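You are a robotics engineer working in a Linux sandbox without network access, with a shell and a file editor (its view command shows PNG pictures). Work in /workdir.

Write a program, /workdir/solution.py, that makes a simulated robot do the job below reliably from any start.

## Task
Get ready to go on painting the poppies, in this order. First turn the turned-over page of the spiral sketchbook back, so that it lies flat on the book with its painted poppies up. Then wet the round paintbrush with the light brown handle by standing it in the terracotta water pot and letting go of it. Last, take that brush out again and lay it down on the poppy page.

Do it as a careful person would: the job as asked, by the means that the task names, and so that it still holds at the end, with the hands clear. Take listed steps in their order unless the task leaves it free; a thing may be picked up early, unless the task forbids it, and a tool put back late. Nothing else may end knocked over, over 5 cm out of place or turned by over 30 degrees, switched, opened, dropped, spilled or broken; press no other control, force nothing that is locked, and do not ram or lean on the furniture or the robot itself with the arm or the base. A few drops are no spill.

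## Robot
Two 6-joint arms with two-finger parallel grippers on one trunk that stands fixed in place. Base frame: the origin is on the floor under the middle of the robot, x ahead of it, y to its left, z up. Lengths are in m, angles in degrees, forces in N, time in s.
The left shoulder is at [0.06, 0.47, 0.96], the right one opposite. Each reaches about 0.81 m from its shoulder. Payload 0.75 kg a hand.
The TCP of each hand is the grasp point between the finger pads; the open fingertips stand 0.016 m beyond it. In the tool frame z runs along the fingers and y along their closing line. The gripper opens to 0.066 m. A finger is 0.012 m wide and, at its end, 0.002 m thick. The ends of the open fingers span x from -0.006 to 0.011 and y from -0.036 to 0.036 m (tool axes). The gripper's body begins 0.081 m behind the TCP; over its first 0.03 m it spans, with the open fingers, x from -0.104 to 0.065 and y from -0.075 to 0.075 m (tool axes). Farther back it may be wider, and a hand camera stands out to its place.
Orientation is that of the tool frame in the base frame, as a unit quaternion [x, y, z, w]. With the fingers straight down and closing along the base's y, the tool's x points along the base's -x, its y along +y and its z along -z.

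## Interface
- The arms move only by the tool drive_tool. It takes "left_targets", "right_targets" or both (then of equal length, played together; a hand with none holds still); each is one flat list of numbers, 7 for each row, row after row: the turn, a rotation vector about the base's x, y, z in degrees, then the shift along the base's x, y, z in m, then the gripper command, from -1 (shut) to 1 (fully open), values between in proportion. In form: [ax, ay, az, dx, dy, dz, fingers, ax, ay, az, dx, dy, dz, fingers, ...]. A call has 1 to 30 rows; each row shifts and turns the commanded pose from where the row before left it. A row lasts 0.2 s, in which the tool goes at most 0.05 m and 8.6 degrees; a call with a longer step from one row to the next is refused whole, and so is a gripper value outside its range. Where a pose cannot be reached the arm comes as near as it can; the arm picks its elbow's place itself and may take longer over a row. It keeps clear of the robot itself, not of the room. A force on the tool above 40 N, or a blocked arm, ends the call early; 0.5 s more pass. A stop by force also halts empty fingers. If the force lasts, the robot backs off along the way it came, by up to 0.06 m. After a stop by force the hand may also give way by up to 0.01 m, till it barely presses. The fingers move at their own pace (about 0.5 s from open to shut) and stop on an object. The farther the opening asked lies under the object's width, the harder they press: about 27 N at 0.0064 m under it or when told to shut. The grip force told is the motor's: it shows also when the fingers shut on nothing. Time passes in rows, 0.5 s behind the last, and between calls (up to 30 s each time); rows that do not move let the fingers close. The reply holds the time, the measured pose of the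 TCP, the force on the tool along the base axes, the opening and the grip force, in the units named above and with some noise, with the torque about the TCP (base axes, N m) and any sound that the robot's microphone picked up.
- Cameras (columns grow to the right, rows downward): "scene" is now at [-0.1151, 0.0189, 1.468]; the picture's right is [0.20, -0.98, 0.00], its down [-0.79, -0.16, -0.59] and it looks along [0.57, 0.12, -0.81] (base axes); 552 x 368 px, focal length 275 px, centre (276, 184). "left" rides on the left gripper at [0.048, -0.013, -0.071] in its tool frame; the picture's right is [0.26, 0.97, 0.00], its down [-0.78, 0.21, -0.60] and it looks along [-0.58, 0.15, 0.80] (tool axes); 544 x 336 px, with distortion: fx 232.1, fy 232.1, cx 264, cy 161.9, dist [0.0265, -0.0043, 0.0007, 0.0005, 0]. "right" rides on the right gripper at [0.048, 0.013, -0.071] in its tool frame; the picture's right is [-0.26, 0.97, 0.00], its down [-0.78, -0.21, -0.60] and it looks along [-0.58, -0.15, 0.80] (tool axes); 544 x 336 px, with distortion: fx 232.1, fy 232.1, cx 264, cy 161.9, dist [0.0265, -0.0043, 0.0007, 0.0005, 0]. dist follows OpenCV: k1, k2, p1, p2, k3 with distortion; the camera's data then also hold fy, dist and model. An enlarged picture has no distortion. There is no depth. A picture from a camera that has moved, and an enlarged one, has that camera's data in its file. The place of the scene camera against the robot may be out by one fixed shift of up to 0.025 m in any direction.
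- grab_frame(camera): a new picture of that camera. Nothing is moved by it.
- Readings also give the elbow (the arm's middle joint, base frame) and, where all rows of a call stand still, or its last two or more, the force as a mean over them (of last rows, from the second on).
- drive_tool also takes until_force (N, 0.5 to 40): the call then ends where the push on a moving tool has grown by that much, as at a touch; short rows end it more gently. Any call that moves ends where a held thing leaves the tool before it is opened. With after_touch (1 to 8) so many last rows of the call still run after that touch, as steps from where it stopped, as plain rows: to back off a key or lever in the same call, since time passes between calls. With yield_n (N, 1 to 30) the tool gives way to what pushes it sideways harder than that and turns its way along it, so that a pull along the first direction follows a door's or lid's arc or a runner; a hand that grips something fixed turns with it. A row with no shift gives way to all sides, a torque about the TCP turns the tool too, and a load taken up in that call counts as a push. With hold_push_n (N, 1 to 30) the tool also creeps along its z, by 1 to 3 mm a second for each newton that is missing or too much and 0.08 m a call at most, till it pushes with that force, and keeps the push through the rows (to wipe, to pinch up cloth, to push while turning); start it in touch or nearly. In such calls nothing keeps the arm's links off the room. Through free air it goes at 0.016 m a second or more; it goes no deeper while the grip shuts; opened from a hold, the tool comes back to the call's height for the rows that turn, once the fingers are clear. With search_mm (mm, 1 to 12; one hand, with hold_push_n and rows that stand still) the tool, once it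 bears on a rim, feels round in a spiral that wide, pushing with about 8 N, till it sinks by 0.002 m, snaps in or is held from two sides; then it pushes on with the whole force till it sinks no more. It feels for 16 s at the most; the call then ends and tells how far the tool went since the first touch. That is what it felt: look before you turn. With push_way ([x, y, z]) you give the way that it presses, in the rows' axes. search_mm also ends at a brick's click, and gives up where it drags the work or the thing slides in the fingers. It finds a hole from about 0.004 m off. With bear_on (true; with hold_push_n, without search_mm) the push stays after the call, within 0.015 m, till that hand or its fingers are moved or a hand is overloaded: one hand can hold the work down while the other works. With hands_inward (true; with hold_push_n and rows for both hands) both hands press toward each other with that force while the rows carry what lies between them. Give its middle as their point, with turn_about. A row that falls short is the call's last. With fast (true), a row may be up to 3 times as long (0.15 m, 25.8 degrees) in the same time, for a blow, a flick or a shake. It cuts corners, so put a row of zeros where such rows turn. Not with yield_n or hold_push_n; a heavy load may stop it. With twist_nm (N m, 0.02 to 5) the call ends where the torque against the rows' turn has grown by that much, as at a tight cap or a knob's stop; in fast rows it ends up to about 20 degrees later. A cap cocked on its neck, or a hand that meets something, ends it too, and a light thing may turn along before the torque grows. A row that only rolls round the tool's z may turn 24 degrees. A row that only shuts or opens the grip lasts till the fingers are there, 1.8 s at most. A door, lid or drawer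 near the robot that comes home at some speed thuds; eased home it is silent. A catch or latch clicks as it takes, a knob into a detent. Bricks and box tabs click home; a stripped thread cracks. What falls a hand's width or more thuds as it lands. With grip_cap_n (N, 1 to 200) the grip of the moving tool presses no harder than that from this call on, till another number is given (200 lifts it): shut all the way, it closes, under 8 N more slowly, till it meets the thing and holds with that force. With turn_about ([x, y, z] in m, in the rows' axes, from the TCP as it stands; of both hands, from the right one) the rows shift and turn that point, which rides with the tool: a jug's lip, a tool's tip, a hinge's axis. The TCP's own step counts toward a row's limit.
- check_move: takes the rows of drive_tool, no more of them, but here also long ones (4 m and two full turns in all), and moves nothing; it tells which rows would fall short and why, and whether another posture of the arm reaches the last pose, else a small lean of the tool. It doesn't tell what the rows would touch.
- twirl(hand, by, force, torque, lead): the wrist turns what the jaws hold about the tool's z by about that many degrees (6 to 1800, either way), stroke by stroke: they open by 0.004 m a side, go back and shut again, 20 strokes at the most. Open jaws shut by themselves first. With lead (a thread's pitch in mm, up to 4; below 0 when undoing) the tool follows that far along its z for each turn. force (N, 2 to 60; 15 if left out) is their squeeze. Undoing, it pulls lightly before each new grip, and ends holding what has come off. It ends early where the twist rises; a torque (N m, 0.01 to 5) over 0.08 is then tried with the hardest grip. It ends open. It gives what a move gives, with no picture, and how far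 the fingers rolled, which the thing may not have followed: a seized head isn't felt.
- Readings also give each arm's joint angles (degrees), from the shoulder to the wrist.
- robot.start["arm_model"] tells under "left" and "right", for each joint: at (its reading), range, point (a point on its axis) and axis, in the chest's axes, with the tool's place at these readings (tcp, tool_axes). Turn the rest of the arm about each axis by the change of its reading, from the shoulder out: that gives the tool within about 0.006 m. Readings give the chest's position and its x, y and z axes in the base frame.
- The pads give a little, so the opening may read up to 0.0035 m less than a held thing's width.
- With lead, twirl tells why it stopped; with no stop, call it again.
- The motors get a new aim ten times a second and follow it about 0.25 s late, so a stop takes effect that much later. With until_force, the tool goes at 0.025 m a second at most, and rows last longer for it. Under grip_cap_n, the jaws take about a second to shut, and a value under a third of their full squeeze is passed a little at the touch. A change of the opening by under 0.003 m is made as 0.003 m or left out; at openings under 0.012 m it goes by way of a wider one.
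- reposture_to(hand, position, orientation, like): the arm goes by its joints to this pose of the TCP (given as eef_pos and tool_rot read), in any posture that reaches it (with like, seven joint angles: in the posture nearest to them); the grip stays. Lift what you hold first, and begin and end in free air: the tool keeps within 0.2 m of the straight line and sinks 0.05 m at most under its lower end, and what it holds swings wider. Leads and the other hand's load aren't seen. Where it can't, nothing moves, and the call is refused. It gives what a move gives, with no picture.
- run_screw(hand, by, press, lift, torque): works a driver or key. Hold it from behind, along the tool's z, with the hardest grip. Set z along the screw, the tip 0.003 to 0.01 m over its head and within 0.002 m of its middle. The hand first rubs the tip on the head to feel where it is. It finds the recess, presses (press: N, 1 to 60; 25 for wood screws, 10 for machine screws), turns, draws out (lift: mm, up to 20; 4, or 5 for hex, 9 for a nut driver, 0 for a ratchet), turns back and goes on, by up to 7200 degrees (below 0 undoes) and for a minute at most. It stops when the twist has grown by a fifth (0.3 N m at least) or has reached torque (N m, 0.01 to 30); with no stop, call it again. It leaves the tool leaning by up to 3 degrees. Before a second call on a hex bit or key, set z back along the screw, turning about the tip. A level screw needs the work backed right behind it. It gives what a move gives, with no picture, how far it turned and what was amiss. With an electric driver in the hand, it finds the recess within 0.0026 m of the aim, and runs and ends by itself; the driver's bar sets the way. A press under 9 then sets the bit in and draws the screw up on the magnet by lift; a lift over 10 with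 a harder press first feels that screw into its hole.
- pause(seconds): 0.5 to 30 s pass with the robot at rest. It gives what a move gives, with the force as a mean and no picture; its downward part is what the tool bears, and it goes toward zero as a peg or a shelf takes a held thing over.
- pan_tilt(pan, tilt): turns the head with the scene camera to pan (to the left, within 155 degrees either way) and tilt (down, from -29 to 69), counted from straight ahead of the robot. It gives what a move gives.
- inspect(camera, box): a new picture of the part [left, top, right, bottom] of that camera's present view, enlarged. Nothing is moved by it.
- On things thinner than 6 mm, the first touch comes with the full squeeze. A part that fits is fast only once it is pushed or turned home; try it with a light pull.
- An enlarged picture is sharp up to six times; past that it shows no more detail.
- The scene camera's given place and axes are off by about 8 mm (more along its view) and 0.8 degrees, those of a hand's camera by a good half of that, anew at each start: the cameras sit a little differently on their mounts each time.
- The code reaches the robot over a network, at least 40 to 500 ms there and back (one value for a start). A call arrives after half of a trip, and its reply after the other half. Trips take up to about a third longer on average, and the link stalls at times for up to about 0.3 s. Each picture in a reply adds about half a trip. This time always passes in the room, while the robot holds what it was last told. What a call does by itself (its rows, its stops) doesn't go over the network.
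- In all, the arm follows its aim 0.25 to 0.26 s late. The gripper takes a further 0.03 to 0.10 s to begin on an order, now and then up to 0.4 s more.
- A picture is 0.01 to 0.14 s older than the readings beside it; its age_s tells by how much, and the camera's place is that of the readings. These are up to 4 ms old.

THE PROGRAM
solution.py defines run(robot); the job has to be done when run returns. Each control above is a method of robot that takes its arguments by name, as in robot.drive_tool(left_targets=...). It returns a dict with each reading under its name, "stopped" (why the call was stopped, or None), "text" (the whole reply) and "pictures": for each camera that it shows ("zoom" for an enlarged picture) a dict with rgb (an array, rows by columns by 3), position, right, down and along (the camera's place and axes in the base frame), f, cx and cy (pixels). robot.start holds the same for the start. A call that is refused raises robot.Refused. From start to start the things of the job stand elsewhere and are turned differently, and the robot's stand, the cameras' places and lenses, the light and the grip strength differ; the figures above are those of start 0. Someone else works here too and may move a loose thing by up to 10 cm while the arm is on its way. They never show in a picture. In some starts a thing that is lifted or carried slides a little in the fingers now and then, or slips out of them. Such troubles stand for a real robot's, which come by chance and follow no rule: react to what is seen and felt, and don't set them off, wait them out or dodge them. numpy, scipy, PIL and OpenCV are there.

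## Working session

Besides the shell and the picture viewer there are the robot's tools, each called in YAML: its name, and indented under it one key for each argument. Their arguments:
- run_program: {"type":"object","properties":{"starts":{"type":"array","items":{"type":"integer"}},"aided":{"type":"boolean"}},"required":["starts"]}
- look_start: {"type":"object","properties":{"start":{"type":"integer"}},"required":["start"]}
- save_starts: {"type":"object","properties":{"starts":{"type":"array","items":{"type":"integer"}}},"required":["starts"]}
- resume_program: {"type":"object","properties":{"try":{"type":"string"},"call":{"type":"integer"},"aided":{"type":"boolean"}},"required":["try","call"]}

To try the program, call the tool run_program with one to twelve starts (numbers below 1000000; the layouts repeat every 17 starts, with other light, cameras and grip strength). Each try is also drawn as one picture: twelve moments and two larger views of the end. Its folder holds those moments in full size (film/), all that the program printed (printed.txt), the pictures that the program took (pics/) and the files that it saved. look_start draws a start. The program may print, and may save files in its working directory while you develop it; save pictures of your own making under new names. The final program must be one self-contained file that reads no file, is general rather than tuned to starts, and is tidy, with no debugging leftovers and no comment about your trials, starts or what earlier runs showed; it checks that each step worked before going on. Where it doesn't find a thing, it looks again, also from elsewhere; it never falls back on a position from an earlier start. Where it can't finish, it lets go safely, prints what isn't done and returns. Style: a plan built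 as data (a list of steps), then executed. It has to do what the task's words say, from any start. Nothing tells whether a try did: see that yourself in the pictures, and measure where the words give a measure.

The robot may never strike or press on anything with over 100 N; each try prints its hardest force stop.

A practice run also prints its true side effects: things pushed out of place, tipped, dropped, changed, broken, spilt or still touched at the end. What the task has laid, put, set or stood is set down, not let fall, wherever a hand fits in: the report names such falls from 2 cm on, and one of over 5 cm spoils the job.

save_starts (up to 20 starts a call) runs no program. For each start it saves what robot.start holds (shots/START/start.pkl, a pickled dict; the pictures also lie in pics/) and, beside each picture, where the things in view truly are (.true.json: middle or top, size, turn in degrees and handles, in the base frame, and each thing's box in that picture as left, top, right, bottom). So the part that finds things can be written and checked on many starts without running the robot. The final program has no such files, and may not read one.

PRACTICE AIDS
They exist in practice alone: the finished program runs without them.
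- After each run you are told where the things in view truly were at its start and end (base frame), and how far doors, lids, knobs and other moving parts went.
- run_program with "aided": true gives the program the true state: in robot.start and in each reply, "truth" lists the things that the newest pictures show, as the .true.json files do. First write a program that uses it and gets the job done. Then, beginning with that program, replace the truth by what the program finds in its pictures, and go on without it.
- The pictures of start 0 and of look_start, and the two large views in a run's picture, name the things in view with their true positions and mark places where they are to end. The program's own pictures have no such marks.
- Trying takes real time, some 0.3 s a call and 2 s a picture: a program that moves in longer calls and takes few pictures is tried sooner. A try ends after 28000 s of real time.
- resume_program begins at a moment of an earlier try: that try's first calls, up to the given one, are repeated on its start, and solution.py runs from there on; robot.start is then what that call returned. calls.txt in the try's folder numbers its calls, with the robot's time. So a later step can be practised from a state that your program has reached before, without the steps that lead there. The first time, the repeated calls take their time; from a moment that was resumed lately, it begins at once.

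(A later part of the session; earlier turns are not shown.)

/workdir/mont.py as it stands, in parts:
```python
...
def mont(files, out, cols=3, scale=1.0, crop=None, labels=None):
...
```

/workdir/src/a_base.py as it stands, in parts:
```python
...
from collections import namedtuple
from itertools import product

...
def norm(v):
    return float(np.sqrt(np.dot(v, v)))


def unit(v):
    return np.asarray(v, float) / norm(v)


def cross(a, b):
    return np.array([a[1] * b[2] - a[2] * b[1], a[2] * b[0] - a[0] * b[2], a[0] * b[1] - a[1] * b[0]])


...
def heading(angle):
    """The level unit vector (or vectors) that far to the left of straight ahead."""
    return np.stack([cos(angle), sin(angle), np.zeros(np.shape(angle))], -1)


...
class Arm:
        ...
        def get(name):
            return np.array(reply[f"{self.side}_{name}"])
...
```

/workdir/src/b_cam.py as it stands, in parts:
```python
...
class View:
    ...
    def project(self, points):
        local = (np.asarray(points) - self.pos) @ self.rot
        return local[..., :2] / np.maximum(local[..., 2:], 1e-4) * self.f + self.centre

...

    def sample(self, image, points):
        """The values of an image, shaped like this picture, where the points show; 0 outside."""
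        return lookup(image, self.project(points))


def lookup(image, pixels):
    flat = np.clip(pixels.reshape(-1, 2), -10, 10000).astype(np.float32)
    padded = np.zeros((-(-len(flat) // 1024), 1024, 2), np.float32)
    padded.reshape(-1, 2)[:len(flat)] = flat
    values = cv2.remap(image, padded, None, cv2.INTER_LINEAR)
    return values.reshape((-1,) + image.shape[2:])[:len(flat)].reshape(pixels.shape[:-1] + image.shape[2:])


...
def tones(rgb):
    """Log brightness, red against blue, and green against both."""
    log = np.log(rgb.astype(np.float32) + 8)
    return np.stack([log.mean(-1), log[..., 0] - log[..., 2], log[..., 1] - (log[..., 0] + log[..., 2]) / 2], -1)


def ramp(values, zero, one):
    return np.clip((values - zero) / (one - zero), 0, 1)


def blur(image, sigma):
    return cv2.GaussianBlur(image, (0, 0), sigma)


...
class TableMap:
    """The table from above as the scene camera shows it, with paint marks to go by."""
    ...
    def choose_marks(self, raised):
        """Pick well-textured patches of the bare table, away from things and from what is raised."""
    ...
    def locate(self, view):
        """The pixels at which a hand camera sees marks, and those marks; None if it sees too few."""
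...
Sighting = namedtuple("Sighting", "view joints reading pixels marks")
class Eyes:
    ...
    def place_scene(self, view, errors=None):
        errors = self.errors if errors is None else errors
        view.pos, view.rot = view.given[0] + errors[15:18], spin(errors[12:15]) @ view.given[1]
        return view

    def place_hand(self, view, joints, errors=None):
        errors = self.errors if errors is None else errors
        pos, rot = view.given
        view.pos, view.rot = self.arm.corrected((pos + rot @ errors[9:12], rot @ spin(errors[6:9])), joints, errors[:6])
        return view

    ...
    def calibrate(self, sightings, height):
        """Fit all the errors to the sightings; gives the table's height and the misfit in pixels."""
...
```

```bash
cd /workdir; cat > dev.py <<'EOF'
"""Offline helpers: load the program's parts and the logged surveys."""
import pickle, time, types, glob, os
import numpy as np, cv2
from PIL import Image
from mont import mont
def source(parts=None):
    files=sorted(glob.glob('/workdir/src/*.py'))
    if parts: files=[f for f in files if os.path.basename(f)[0] in parts]
    return '\n'.join(open(f).read() for f in files)
def load_src(g,parts=None):
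    exec(compile(source(parts),'joined','exec'),g)
    open('/tmp/joined.py','w').write(source(parts))
STARTS=[0,1,3,4,5,6,7,9,10,12,13,16]
def mkview(g,d):
    v=g['View'].__new__(g['View']); v.__dict__.update(d); return v
def survey(g,s,run='006'):
    d=pickle.load(open(f'/workdir/runs/{run}_start{s}/log.pkl','rb'))
    robot=types.SimpleNamespace(start=d['start'])
    arm=g['Arm'](robot,'right'); eyes=g['Eyes'](robot,arm); eyes.wide=mkview(g,d['wide'])
    tiles=[mkview(g,t) for t in d['tiles']]; hands=[(mkview(g,v),j,r) for v,j,r in d['hands']]
    truth={t['name']:t for t in d['start'].get('truth',[])} if isinstance(d['start'].get('truth'),list) else d['start'].get('truth')
    return arm,eyes,tiles,hands,truth
EOF
cat > t7.py <<'EOF'
from dev import *
load_src(globals())
d=pickle.load(open('runs/006_start0/log.pkl','rb'))
print(str(d['start']['truth'])[:1500])
arm,eyes,tiles,hands,truth=survey(globals(),0)
print(len(tiles),[t.f for t in tiles])
mont([eyes.wide.rgb]+[t.rgb for t in tiles]+[h[0].rgb for h in hands],'view/a.png',4,0.8)
EOF
python3 t7.py; cat mont.py
```

```text
[{'name': 'poppy page', 'centre': [0.387, 0.155, 0.811], 'handles': [[0.258, 0.183, 0.856]], 'moves': 'turns', 'axis': [-0.88, -0.48, 0.0], 'pivot': [0.436, 0.066, 0.761], 'now': 152.0, 'shut_open': [0.0, 160.0]}, {'name': 'round paintbrush', 'centre': [0.552, -0.24, 0.753], 'size': [0.007, 0.007, 0.164], 'yaw': -90.0, 'tilt': 90, 'foot_top_z': [0.75, 0.757]}, {'name': 'terracotta water pot', 'centre': [0.398, -0.291, 0.795], 'size': [0.102, 0.099, 0.089], 'yaw': -100.0, 'tilt': 0, 'foot_top_z': [0.75, 0.839]}, {'name': 'sketchbook', 'centre': [0.484, -0.022, 0.761], 'size': [0.223, 0.298, 0.023], 'yaw': -61.0, 'tilt': 0, 'foot_top_z': [0.75, 0.773]}, {'name': 'palette lid', 'centre': [0.416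, 0.262, 0.754], 'size': [0.247, 0.34, 0.009], 'yaw': -84.0, 'tilt': 0, 'foot_top_z': [0.75, 0.759]}, {'name': 'paint palette', 'centre': [0.417, 0.267, 0.765], 'size': [0.234, 0.327, 0.013], 'yaw': -84.0, 'tilt': 0, 'foot_top_z': [0.759, 0.772]}]
4 [array([759.3, 759.3]), array([755.6, 755.6]), array([759.3, 759.3]), array([755.6, 755.6])]
import sys, cv2, numpy as np
def mont(files, out, cols=3, scale=1.0, crop=None, labels=None):
    ims=[]
    for i,f in enumerate(files):
        im=cv2.imread(f) if isinstance(f,str) else f
        if crop: im=im[crop[1]:crop[3],crop[0]:crop[2]]
        im=cv2.resize(im,None,fx=scale,fy=scale,interpolation=cv2.INTER_CUBIC)
        lab=labels[i] if labels else (f[-28:] if isinstance(f,str) else str(i))
        cv2.putText(im,lab,(4,14),cv2.FONT_HERSHEY_SIMPLEX,0.45,(0,255,255),1)
        ims.append(im)
    h=max(i.shape[0] for i in ims); w=max(i.shape[1] for i in ims)
    rows=(len(ims)+cols-1)//cols
    M=np.zeros((rows*h,cols*w,3),np.uint8)
    for i,im in enumerate(ims):
        r,c=divmod(i,cols); M[r*h:r*h+im.shape[0],c*w:c*w+im.shape[1]]=im
    cv2.imwrite(out,M)
if __name__=='__main__':
    mont(sys.argv[4:],sys.argv[1],int(sys.argv[2]),float(sys.argv[3]))
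```

View /workdir/view/a.png

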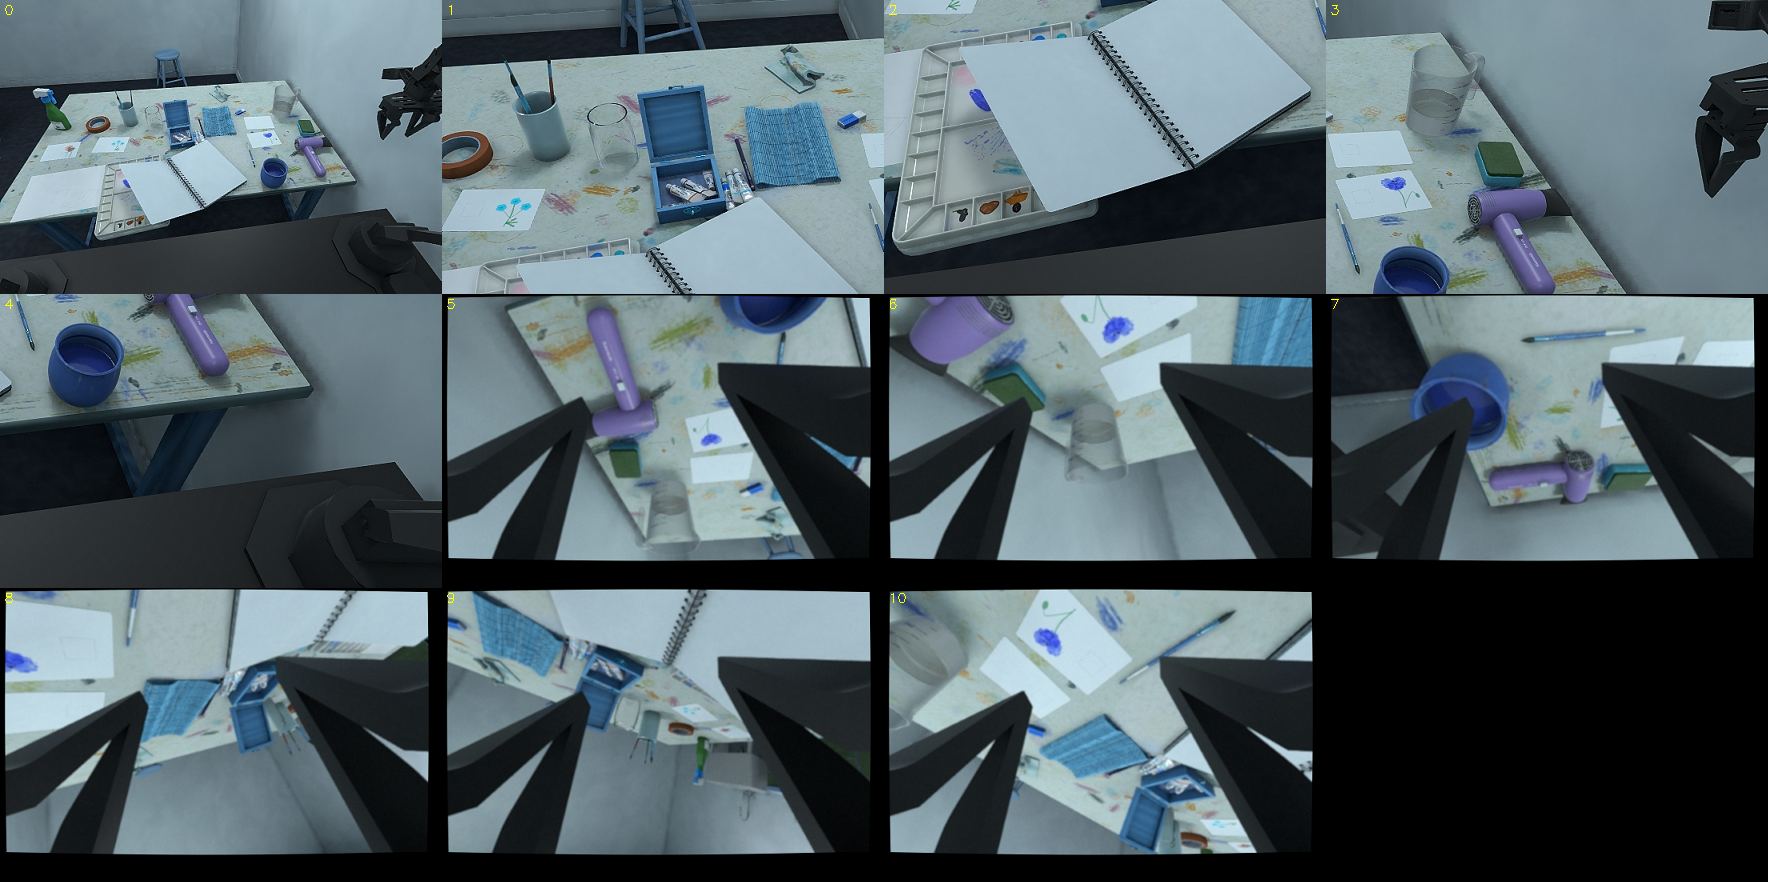

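```bash
cd /workdir; cat >> dev.py <<'EOF'
def show(ims,out='view/a.png',cols=3,scale=1.0,labels=None):
    def c(i):
        i=np.asarray(i)
        if i.dtype==bool: i=i*255
        i=np.clip(i,0,255).astype(np.uint8)
        return np.ascontiguousarray(np.dstack([i]*3) if i.ndim==2 else i[...,::-1])
    mont([c(i) for i in ims],'/workdir/'+out,cols,scale,labels=[str(l) for l in labels] if labels is not None else None)
AREA=((0.25,1.15),(-0.75,0.35))
EOF
cat > t7.py <<'EOF'
from dev import *
load_src(globals())
ims=[]
for s in STARTS:
    arm,eyes,tiles,hands,truth=survey(globals(),s)
    t=time.time(); T=TableMap(tiles,AREA,0.75); 
    ims.append(T.image)
print(time.time()-t)
show(ims,cols=4,scale=0.65,labels=STARTS)
EOF
python3 t7.py
```

```text
0.1619882583618164
```

View /workdir/view/a.png

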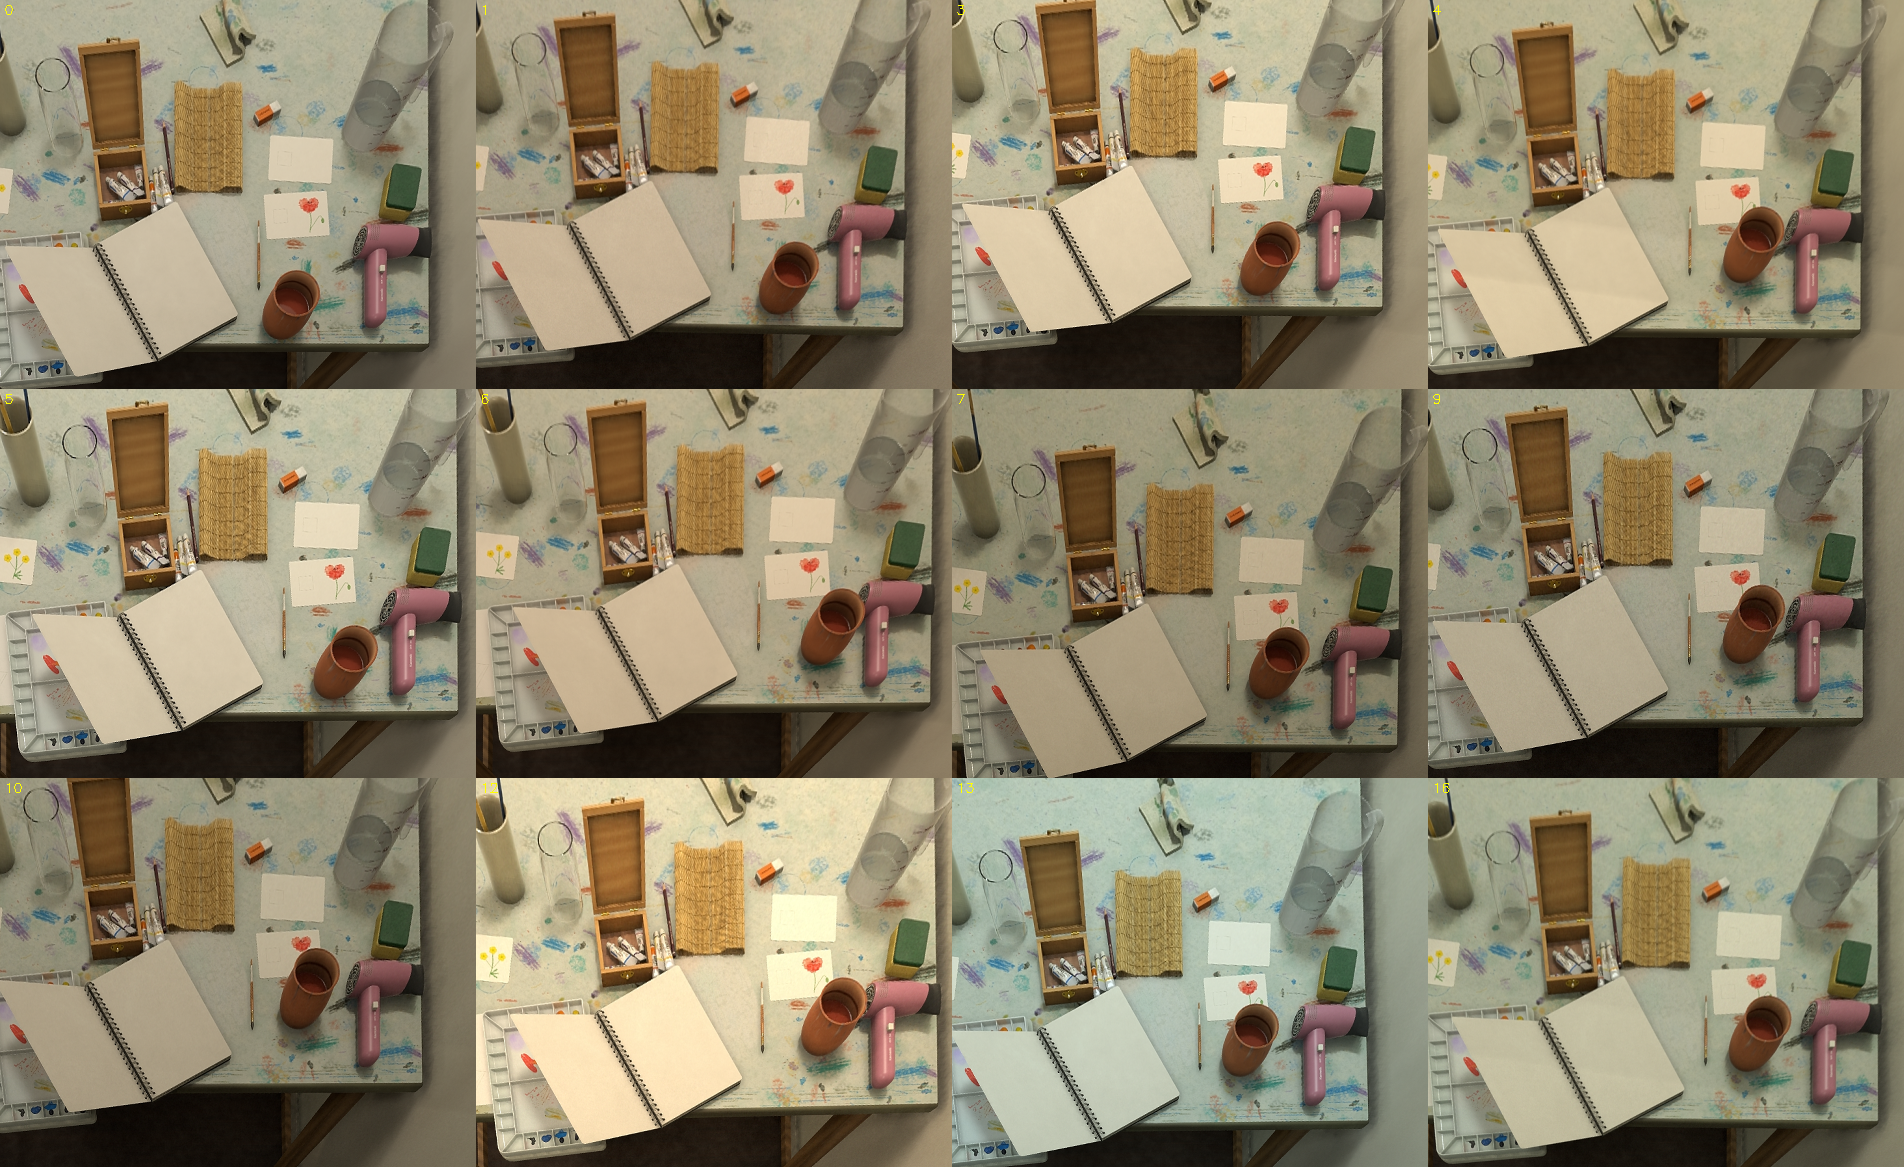

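```bash
cd /workdir; cat > t7.py <<'EOF'
from dev import *
load_src(globals())
np.set_printoptions(precision=2,suppress=True,linewidth=200)
ims=[]
for s in STARTS:
    arm,eyes,tiles,hands,truth=survey(globals(),s)
    T=TableMap(tiles,AREA,0.75)
    piv=np.array(truth['poppy page']['pivot']); u=np.array([0.48,-0.88,0]); a=np.array([0.88,0.48,0])
    d=T.grid.points-piv
    raised=(np.abs(d@a)<0.19)&(d@u<0.25)
    T.choose_marks(raised)
    t=time.time(); S=[]; n=[]
    for v,j,r in hands:
        f=T.locate(v); n.append(0 if f is None else len(f[0]))
        if f is not None: S.append(Sighting(v,j,r,*f))
    t1=time.time()-t; t=time.time()
    h,mis=eyes.calibrate(S,0.75)
    x,fm,fp=eyes.debug
    print(s,len(T.marks),n,'h %.4f mis %.2f t %.1f %.1f'%(h,mis,t1,time.time()-t),eyes.errors[:6],fm,np.abs(x[19:]).max().round(2))
    if s in (0,12,13):
        im=T.image.copy(); im[T.things|raised]*=0.5
        for m in T.marks: cv2.circle(im,tuple(map(int,m)),2,(0,0,255),-1)
        ims.append(im)
show(ims,scale=0.8)
EOF
python3 t7.py
```

```text
0 700 [183, 125, 63, 25, 53, 110] h 0.7479 mis 0.27 t 4.6 0.6 [ 0.38  0.07  0.21 -2.53 -0.2   0.11] [ 0.27 -0.87 -0.44 -0.41 -0.    1.1   0.35  0.26] 0.73
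1 700 [153, 126, 33, 28, 42, 115] h 0.7475 mis 0.28 t 4.6 0.6 [-0.96 -0.3   0.81  0.19  1.22 -0.83] [-0.09 -0.03  0.05  0.28 -0.27 -0.1   0.32 -0.44] 1.27
3 700 [161, 163, 35, 39, 35, 134] h 0.7478 mis 0.25 t 4.6 0.6 [-0.14  0.01  0.36 -1.19 -0.37  0.65] [ 0.12  0.06 -0.58 -0.35 -0.03 -0.09  0.62  0.32] 0.5
4 700 [157, 127, 94, 69, 0, 125] h 0.7514 mis 0.24 t 4.4 0.5 [ 0.98  0.21 -0.53 -3.83 -3.74 -0.62] [-0.01 -0.2  -0.03  0.14 -0.21  0.24  0.21 -0.18] 0.51
5 700 [159, 145, 40, 41, 66, 126] h 0.7504 mis 0.27 t 4.5 0.6 [ 0.58  0.17 -0.49 -0.5  -1.18  4.14] [ 0.01  0.03 -0.41 -0.02 -0.13 -0.37  0.45  0.18] 1.75
6 700 [174, 152, 50, 46, 0, 123] h 0.7495 mis 0.27 t 4.3 0.6 [-0.84 -0.11 -0.2   3.23  0.24 -1.36] [ 0.22  0.05 -0.59 -0.2  -0.46 -0.08  0.48  0.13] 1.51
7 700 [172, 154, 43, 35, 82, 115] h 0.7510 mis 0.23 t 4.5 0.6 [-0.23 -0.27  0.13  1.12 -0.89  0.45] [-0.37 -0.22 -0.34 -0.05 -0.12  0.1   0.52 -0.1 ] 0.9
9 700 [151, 110, 71, 37, 33, 108] h 0.7552 mis 0.30 t 4.4 0.5 [ 1.22 -0.07 -0.54 -2.16 -1.09  0.11] [ 0.43 -0.34 -0.25  0.27 -0.31  0.21 -0.   -0.29] 1.73
10 700 [136, 116, 66, 25, 22, 81] h 0.7534 mis 0.34 t 4.4 0.6 [ 0.62 -0.41  0.09  0.45  1.52 -1.59] [ 0.32 -0.58 -0.37 -0.21  0.11  0.82  0.19 -0.07] 1.83
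12 700 [171, 145, 54, 40, 0, 108] h 0.7498 mis 0.27 t 4.3 0.4 [ 0.42 -0.11  0.09  2.93  0.49 -3.45] [ 0.19 -0.27 -0.47  0.21 -0.19  0.11  0.36 -0.12] 1.14
13 700 [132, 117, 55, 35, 34, 102] h 0.7492 mis 0.23 t 4.1 0.6 [ 1.59  0.16 -0.08 -2.07 -0.54 -2.15] [-0.19 -0.11 -0.36  0.04 -0.5  -0.19  0.6   0.08] 0.94
16 700 [157, 136, 47, 29, 60, 90] h 0.7482 mis 0.28 t 4.1 0.5 [-0.22  0.22 -0.17  0.47 -0.62 -0.4 ] [ 0.19 -0.37 -0.31 -0.16 -0.08  0.28  0.18  0.15] 1.19
```

View /workdir/view/a.png

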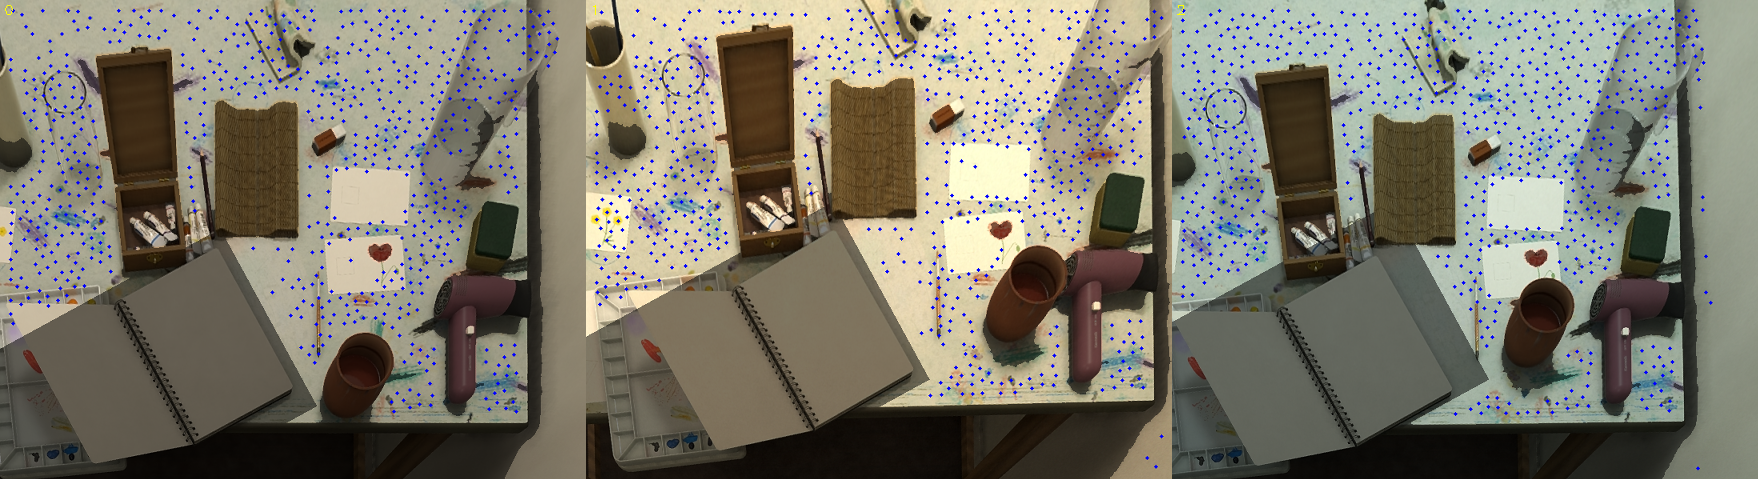

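```bash
cd /workdir; cat > t8.py <<'EOF'
from dev import *
load_src(globals())
np.set_printoptions(precision=2,suppress=True,linewidth=200)
out={}
for s in STARTS:
    arm,eyes,tiles,hands,truth=survey(globals(),s)
    T=TableMap(tiles,AREA,0.75)
    piv=np.array(truth['poppy page']['pivot']); u=np.array([0.48,-0.88,0]); a=np.array([0.88,0.48,0])
    d=T.grid.points-piv
    T.choose_marks((np.abs(d@a)<0.19)&(d@u<0.25))
    S=[Sighting(v,j,r,*f) for v,j,r in hands for f in [T.locate(v)] if f is not None]
    h,mis=eyes.calibrate(S,0.75)
    out[s]=(eyes.errors,h)
pickle.dump(out,open('cal.pkl','wb'))
EOF
python3 t8.py
cat >> dev.py <<'EOF'
def calibrated(g,s):
    arm,eyes,tiles,hands,truth=survey(g,s)
    eyes.errors,h=pickle.load(open('/workdir/cal.pkl','rb'))[s]; arm.offsets=eyes.errors[:6]
    tiles=[eyes.place_scene(t) for t in tiles]; hv=[eyes.place_hand(v,j) for v,j,r in hands]
    return arm,eyes,tiles,hv,truth,h
def crop(view,centre,half,size=400,draw=None):
    """A square crop round a 3-D point, with 3-D points drawn."""
    c=view.project(np.array(centre)); r=half*view.f[0]/np.linalg.norm(np.array(centre)-view.pos); k=size/(2*r)
    M=np.array([[k,0,size/2-k*c[0]],[0,k,size/2-k*c[1]]])
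    im=cv2.warpAffine(view.rgb,M,(size,size),flags=cv2.INTER_CUBIC)
    if draw is not None:
        for p in view.project(np.array(draw).reshape(-1,3)):
            q=(p*k+M[:,2]); cv2.circle(im,(int(q[0]*16),int(q[1]*16)),16,(0,255,0),-1,cv2.LINE_AA,4)
    return im
def best_view(views,p):
    def m(v):
        q=v.project(np.array(p)); h,w=v.rgb.shape[:2]; return min(q[0],q[1],w-q[0],h-q[1])
    return max(views,key=m)
EOF
cat > t9.py <<'EOF'
from dev import *
load_src(globals())
ims=[]
for s in (0,3,12,13):
    arm,eyes,tiles,hv,truth,h=calibrated(globals(),s)
    p=truth['terracotta water pot']['centre']; b=truth['round paintbrush']['centre']
    ims+=[crop(best_view(tiles,p),p,0.08),crop(hv[2],p,0.1),crop(best_view(tiles,b),b,0.08),crop(hv[2],b,0.1),crop(hv[5],b,0.1)]
show(ims,cols=5,scale=0.9)
EOF
python3 t9.py
```

```text
(no output)
```

View /workdir/view/a.png

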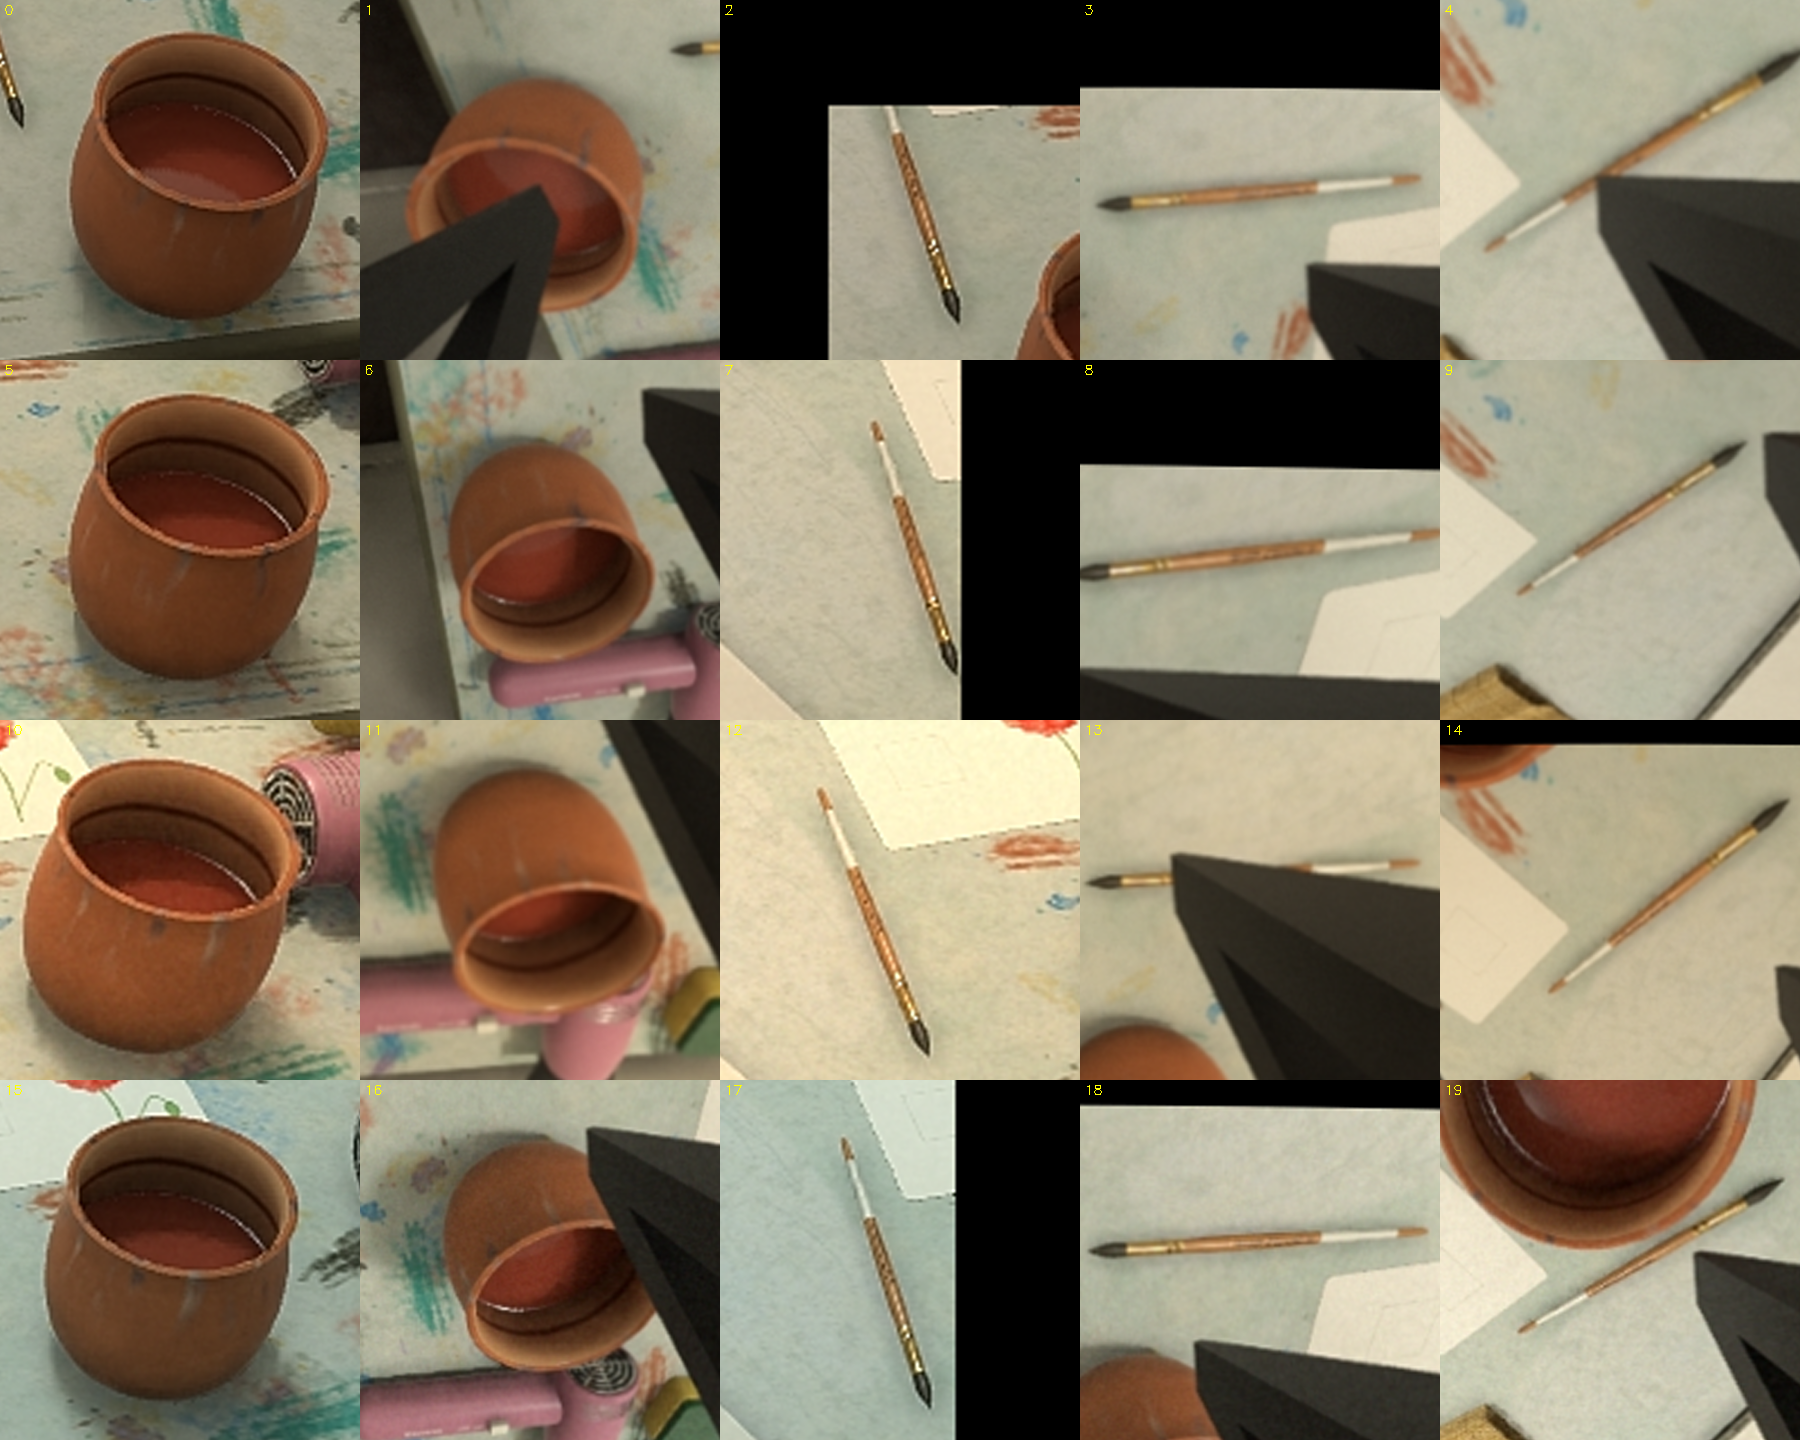

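```bash
cd /workdir; python3 - <<'EOF'
s=open('src/b_cam.py').read()
s=s.replace('''    def sample(self, image, points):
        """The values of an image, shaped like this picture, where the points show; 0 outside."""
        return lookup(image, self.project(points))
''','''    @cached_property
    def tone(self):
        return relative_tones(self.rgb)

    def sample(self, points):
        """The tones at which the points show; those outside the picture are black."""
        return lookup(self.tone, self.project(points), BLACK)

    def across(self, points, along):
        """Unit vectors square to the lines of sight to the points, and to a direction."""
        sideways = np.cross(points - self.pos, along)
        return sideways / np.linalg.norm(sideways, axis=-1, keepdims=True)
''')
s=s.replace('''def lookup(image, pixels):''','''BLACK = (-3.0, 0.0, 0.0)


def lookup(image, pixels, outside=0):''')
s=s.replace("values = cv2.remap(image, padded, None, cv2.INTER_LINEAR)","values = cv2.remap(image, padded, None, cv2.INTER_LINEAR, borderValue=outside)")
s=s.replace('''def ramp(values''','''def relative_tones(rgb):
    """Tones against those of the picture's palest parts: the table and the paper."""
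    tone, pale = tones(rgb), rgb.min(-1)
    return tone - np.median(tone[pale >= np.percentile(pale, 70)], 0)


def ramp(values''')
open('src/b_cam.py','w').write(s)
s=open('src/a_base.py').read()
s=s.replace("from itertools import product","from functools import cached_property\nfrom itertools import product")
open('src/a_base.py','w').write(s)
EOF
cat > t9.py <<'EOF'
from dev import *
load_src(globals())
np.set_printoptions(precision=2,suppress=True,linewidth=200)
# measure the brush's tones along its length and the pot's tones
prof={'s':[],'h':[]}; wid=[]
S=np.arange(-0.012,0.178,0.002)
for s in STARTS:
    arm,eyes,tiles,hv,truth,h=calibrated(globals(),s)
    b=np.array(truth['round paintbrush']['centre']); b[2]=h+0.0035
    for kind,views in (('s',tiles),('h',[hv[2],hv[5]])):
        for v in views:
            best=None
            for dx in np.arange(-0.025,0.025,0.001):
                for dy in np.arange(-0.025,0.025,0.001):
                    for an in (-2,-1,0,1,2):
                        P=b+[dx,dy,0]+np.outer(np.array([0.008,0.012,0.05,0.07,0.09,0.11,0.12,0.126,0.15,0.157,0.162,0.168,-0.003])-0.082,heading(an))
                        t=v.sample(P)
                        sc=-np.maximum(t[:2,0],-1.3).sum()*0.5+t[2:7,1].sum()-t[7:9,1].sum()+t[9:11,1].sum()-t[11,1]+0.5*t[12,0]
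                        if best is None or sc>best[0]: best=(sc,dx,dy,an)
            sc,dx,dy,an=best
            t=v.sample(b+[dx,dy,0]+np.outer(S-0.082,heading(an)))
            if t[:,0].min()>-2.2 and t[25:60,1].min()>0.4 and t[:4,0].min()>-0.5 and t[-4:,0].min()>-0.5: prof[kind].append(t); print(s,kind,np.array([dx,dy])*1000,an)
for k in 'sh':
    A=np.array(prof[k]); print(k,len(A))
M=[np.array(prof[k]) for k in 'sh']
for i in range(0,len(S),2): print('%4.0f'%(S[i]*1000),np.median(M[0][:,i],0),M[0][:,i].std(0),np.median(M[1][:,i],0),M[1][:,i].std(0))
EOF
time python3 t9.py
```

```text
1 h [-5. -7.] -1
1 h [ -8. -11.] -1
3 s [ 0. -5.] -1
3 s [-1. -5.] -1
3 h [ 0. -5.] -1
3 h [-4. -7.] 0
4 h [14. -3.] -1
4 h [13. -7.] 0
5 s [-1.  4.] 0
6 s [-2.  6.] -1
6 h [0. 3.] 0
9 h [0. 7.] 0
9 h [2. 2.] 1
10 s [-12.  10.] 0
10 h [-10.  10.] 0
10 h [-11.   7.] 1
12 h [-10.  13.] 1
13 s [-3.  9.] 0
13 h [-3. 10.] 0
13 h [-22. -25.] 2
s 6
h 14
 -12 [-0.09 -0.02  0.02] [0.07 0.01 0.01] [-0.05 -0.    0.01] [0.07 0.01 0.01]
  -8 [-0.12 -0.02  0.01] [0.08 0.02 0.01] [-0.06 -0.    0.01] [0.07 0.01 0.01]
  -4 [-0.13 -0.02  0.01] [0.07 0.02 0.01] [-0.06 -0.01  0.  ] [0.07 0.01 0.01]
   0 [-0.16 -0.03  0.01] [0.11 0.02 0.01] [-0.09 -0.01  0.01] [0.07 0.01 0.01]
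   4 [-0.28 -0.02  0.02] [0.29 0.06 0.03] [-0.35  0.01  0.02] [0.26 0.05 0.02]
   8 [-1.25  0.22  0.12] [0.3  0.15 0.05] [-0.99  0.15  0.04] [0.39 0.11 0.03]
  12 [-1.58  0.33  0.13] [0.24 0.15 0.05] [-1.19  0.21  0.05] [0.36 0.1  0.02]
  16 [-1.4   0.31  0.09] [0.27 0.18 0.07] [-1.13  0.21  0.04] [0.33 0.08 0.02]
  20 [-1.12  0.55  0.14] [0.17 0.15 0.04] [-0.74  0.39  0.06] [0.37 0.14 0.04]
  24 [-0.88  0.7   0.16] [0.25 0.16 0.04] [-0.5   0.51  0.08] [0.17 0.14 0.06]
  28 [-0.86  0.72  0.17] [0.08 0.12 0.03] [-0.47  0.54  0.09] [0.14 0.15 0.05]
  32 [-0.85  0.7   0.15] [0.12 0.18 0.05] [-0.47  0.56  0.08] [0.11 0.1  0.04]
  36 [-0.83  0.69  0.14] [0.17 0.2  0.05] [-0.5   0.55  0.08] [0.13 0.13 0.06]
  40 [-0.56  0.57  0.11] [0.35 0.28 0.08] [-0.56  0.59  0.09] [0.27 0.17 0.08]
  44 [-0.53  0.55  0.09] [0.22 0.15 0.04] [-0.56  0.64  0.09] [0.33 0.16 0.06]
  48 [-0.63  0.65  0.07] [0.13 0.06 0.04] [-0.51  0.63  0.03] [0.32 0.12 0.05]
  52 [-0.64  0.65  0.03] [0.13 0.05 0.02] [-0.51  0.62 -0.  ] [0.35 0.12 0.04]
  56 [-0.61  0.67  0.02] [0.12 0.03 0.02] [-0.5   0.63 -0.  ] [0.37 0.13 0.02]
  60 [-0.59  0.66  0.01] [0.14 0.04 0.02] [-0.51  0.64  0.01] [0.38 0.13 0.04]
  64 [-0.57  0.65  0.02] [0.12 0.04 0.02] [-0.5   0.64  0.01] [0.39 0.15 0.02]
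  68 [-0.55  0.66  0.02] [0.12 0.04 0.02] [-0.48  0.63  0.  ] [0.42 0.18 0.01]
  72 [-0.58  0.64  0.02] [0.08 0.04 0.02] [-0.46  0.62  0.  ] [0.4  0.16 0.04]
  76 [-0.61  0.65  0.01] [0.1  0.06 0.02] [-0.48  0.58 -0.01] [0.34 0.13 0.03]
  80 [-0.54  0.58  0.  ] [0.1  0.01 0.01] [-0.49  0.6   0.  ] [0.37 0.17 0.02]
  84 [-0.7   0.7   0.02] [0.1  0.08 0.02] [-0.46  0.6   0.  ] [0.37 0.16 0.03]
  88 [-0.63  0.61  0.02] [0.09 0.08 0.02] [-0.5   0.62  0.  ] [0.34 0.15 0.04]
  92 [-0.6   0.64  0.01] [0.11 0.06 0.02] [-0.49  0.61 -0.  ] [0.25 0.11 0.01]
  96 [-0.53  0.61  0.  ] [0.1  0.04 0.02] [-0.47  0.59 -0.  ] [0.25 0.12 0.02]
 100 [-0.56  0.59  0.01] [0.12 0.03 0.01] [-0.5   0.57 -0.  ] [0.23 0.11 0.02]
 104 [-0.61  0.63  0.02] [0.09 0.07 0.02] [-0.51  0.61  0.  ] [0.22 0.1  0.02]
 108 [-0.56  0.59  0.02] [0.06 0.04 0.01] [-0.49  0.6   0.  ] [0.16 0.09 0.02]
 112 [-0.47  0.49  0.01] [0.12 0.11 0.02] [-0.4   0.46 -0.01] [0.19 0.1  0.02]
 116 [-0.04  0.05 -0.  ] [0.22 0.21 0.02] [-0.04  0.05 -0.01] [0.22 0.17 0.01]
 120 [ 0.01  0.01 -0.01] [0.09 0.02 0.01] [-0.    0.03 -0.01] [0.25 0.23 0.02]
 124 [-0.01  0.01 -0.01] [0.1  0.02 0.01] [-0.02  0.03 -0.01] [0.16 0.11 0.01]
 128 [-0.03  0.01 -0.01] [0.11 0.02 0.01] [-0.01  0.03 -0.  ] [0.13 0.02 0.01]
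 132 [-0.    0.01 -0.01] [0.09 0.02 0.01] [ 0.    0.03 -0.01] [0.12 0.02 0.01]
 136 [-0.03  0.01 -0.  ] [0.09 0.02 0.01] [-0.01  0.03 -0.01] [0.13 0.02 0.01]
 140 [ 0.02  0.   -0.  ] [0.1  0.02 0.01] [-0.01  0.03 -0.01] [0.14 0.02 0.01]
 144 [ 0.03  0.   -0.  ] [0.07 0.02 0.01] [ 0.05  0.03 -0.01] [0.12 0.01 0.01]
 148 [ 0.05  0.01 -0.  ] [0.07 0.03 0.01] [ 0.04  0.04 -0.01] [0.12 0.01 0.01]
 152 [-0.26  0.23  0.01] [0.25 0.15 0.02] [-0.27  0.24 -0.01] [0.13 0.12 0.01]
 156 [-0.53  0.49  0.03] [0.13 0.06 0.02] [-0.4   0.48  0.01] [0.16 0.14 0.01]
 160 [-0.54  0.45  0.02] [0.1  0.02 0.02] [-0.38  0.48  0.01] [0.17 0.14 0.01]
 164 [-0.47  0.35  0.03] [0.11 0.11 0.01] [-0.3   0.34 -0.  ] [0.15 0.1  0.01]
 168 [-0.1   0.02 -0.  ] [0.11 0.09 0.01] [-0.01  0.04 -0.  ] [0.08 0.03 0.01]
 172 [-0.03 -0.02  0.01] [0.07 0.02 0.01] [ 0.03 -0.    0.  ] [0.07 0.01 0.01]
 176 [-0.03 -0.02  0.01] [0.07 0.02 0.01] [ 0.05 -0.   -0.  ] [0.06 0.01 0.01]
real	0m35.236s
user	0m35.338s
sys	0m0.072s
```

```bash
cd /workdir; cat > t9.py <<'EOF'
from dev import *
load_src(globals())
np.set_printoptions(precision=2,suppress=True,linewidth=200)
ims=[]
for s in (0,12,13):
    arm,eyes,tiles,hv,truth,h=calibrated(globals(),s)
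    T=TableMap(tiles,((0.28,0.95),(-0.7,0.15)),h)
    t=relative_tones(blur(T.image,1))
    ims+=[T.image,np.dstack([t[...,1]*160]*3),np.dstack([128-t[...,2]*400]*3)]
    for name,p in (('pot',np.array(truth['terracotta water pot']['centre'])),):
        for v in (best_view(tiles,p),hv[2]):
            d=unit((v.pos-p)*[1,1,0]); 
            print(s,v.sample(np.array([p+d*0.05-[0,0,0.02],p+d*0.05+[0,0,0.02],p+[0,0,0.044],p-d*0.04+[0,0,0.036]])).ravel())
show(ims,cols=3,scale=0.9)
EOF
time python3 t9.py
```

```text
0 [-1.1   0.75 -0.07 -0.85  0.84 -0.06 -1.43  1.08 -0.23 -0.77  0.68 -0.03]
0 [-0.24  0.01 -0.   -0.74  0.83 -0.09 -1.31  0.02 -0.01 -2.53  0.01 -0.03]
12 [-1.    0.84 -0.09 -0.95  0.88 -0.08 -1.84  1.09 -0.04 -0.57  0.68 -0.03]
12 [-0.88  0.91 -0.05 -0.82  0.82 -0.07 -1.2   0.83 -0.06 -0.48  0.63 -0.06]
13 [-1.07  0.83 -0.06 -0.93  0.88 -0.05 -1.59  0.76 -0.09 -0.76  0.64 -0.02]
13 [-0.84  0.72 -0.06 -0.97  0.82 -0.09 -1.35  0.71 -0.11 -0.63  0.68 -0.02]
real	0m0.965s
user	0m1.054s
sys	0m0.097s
```

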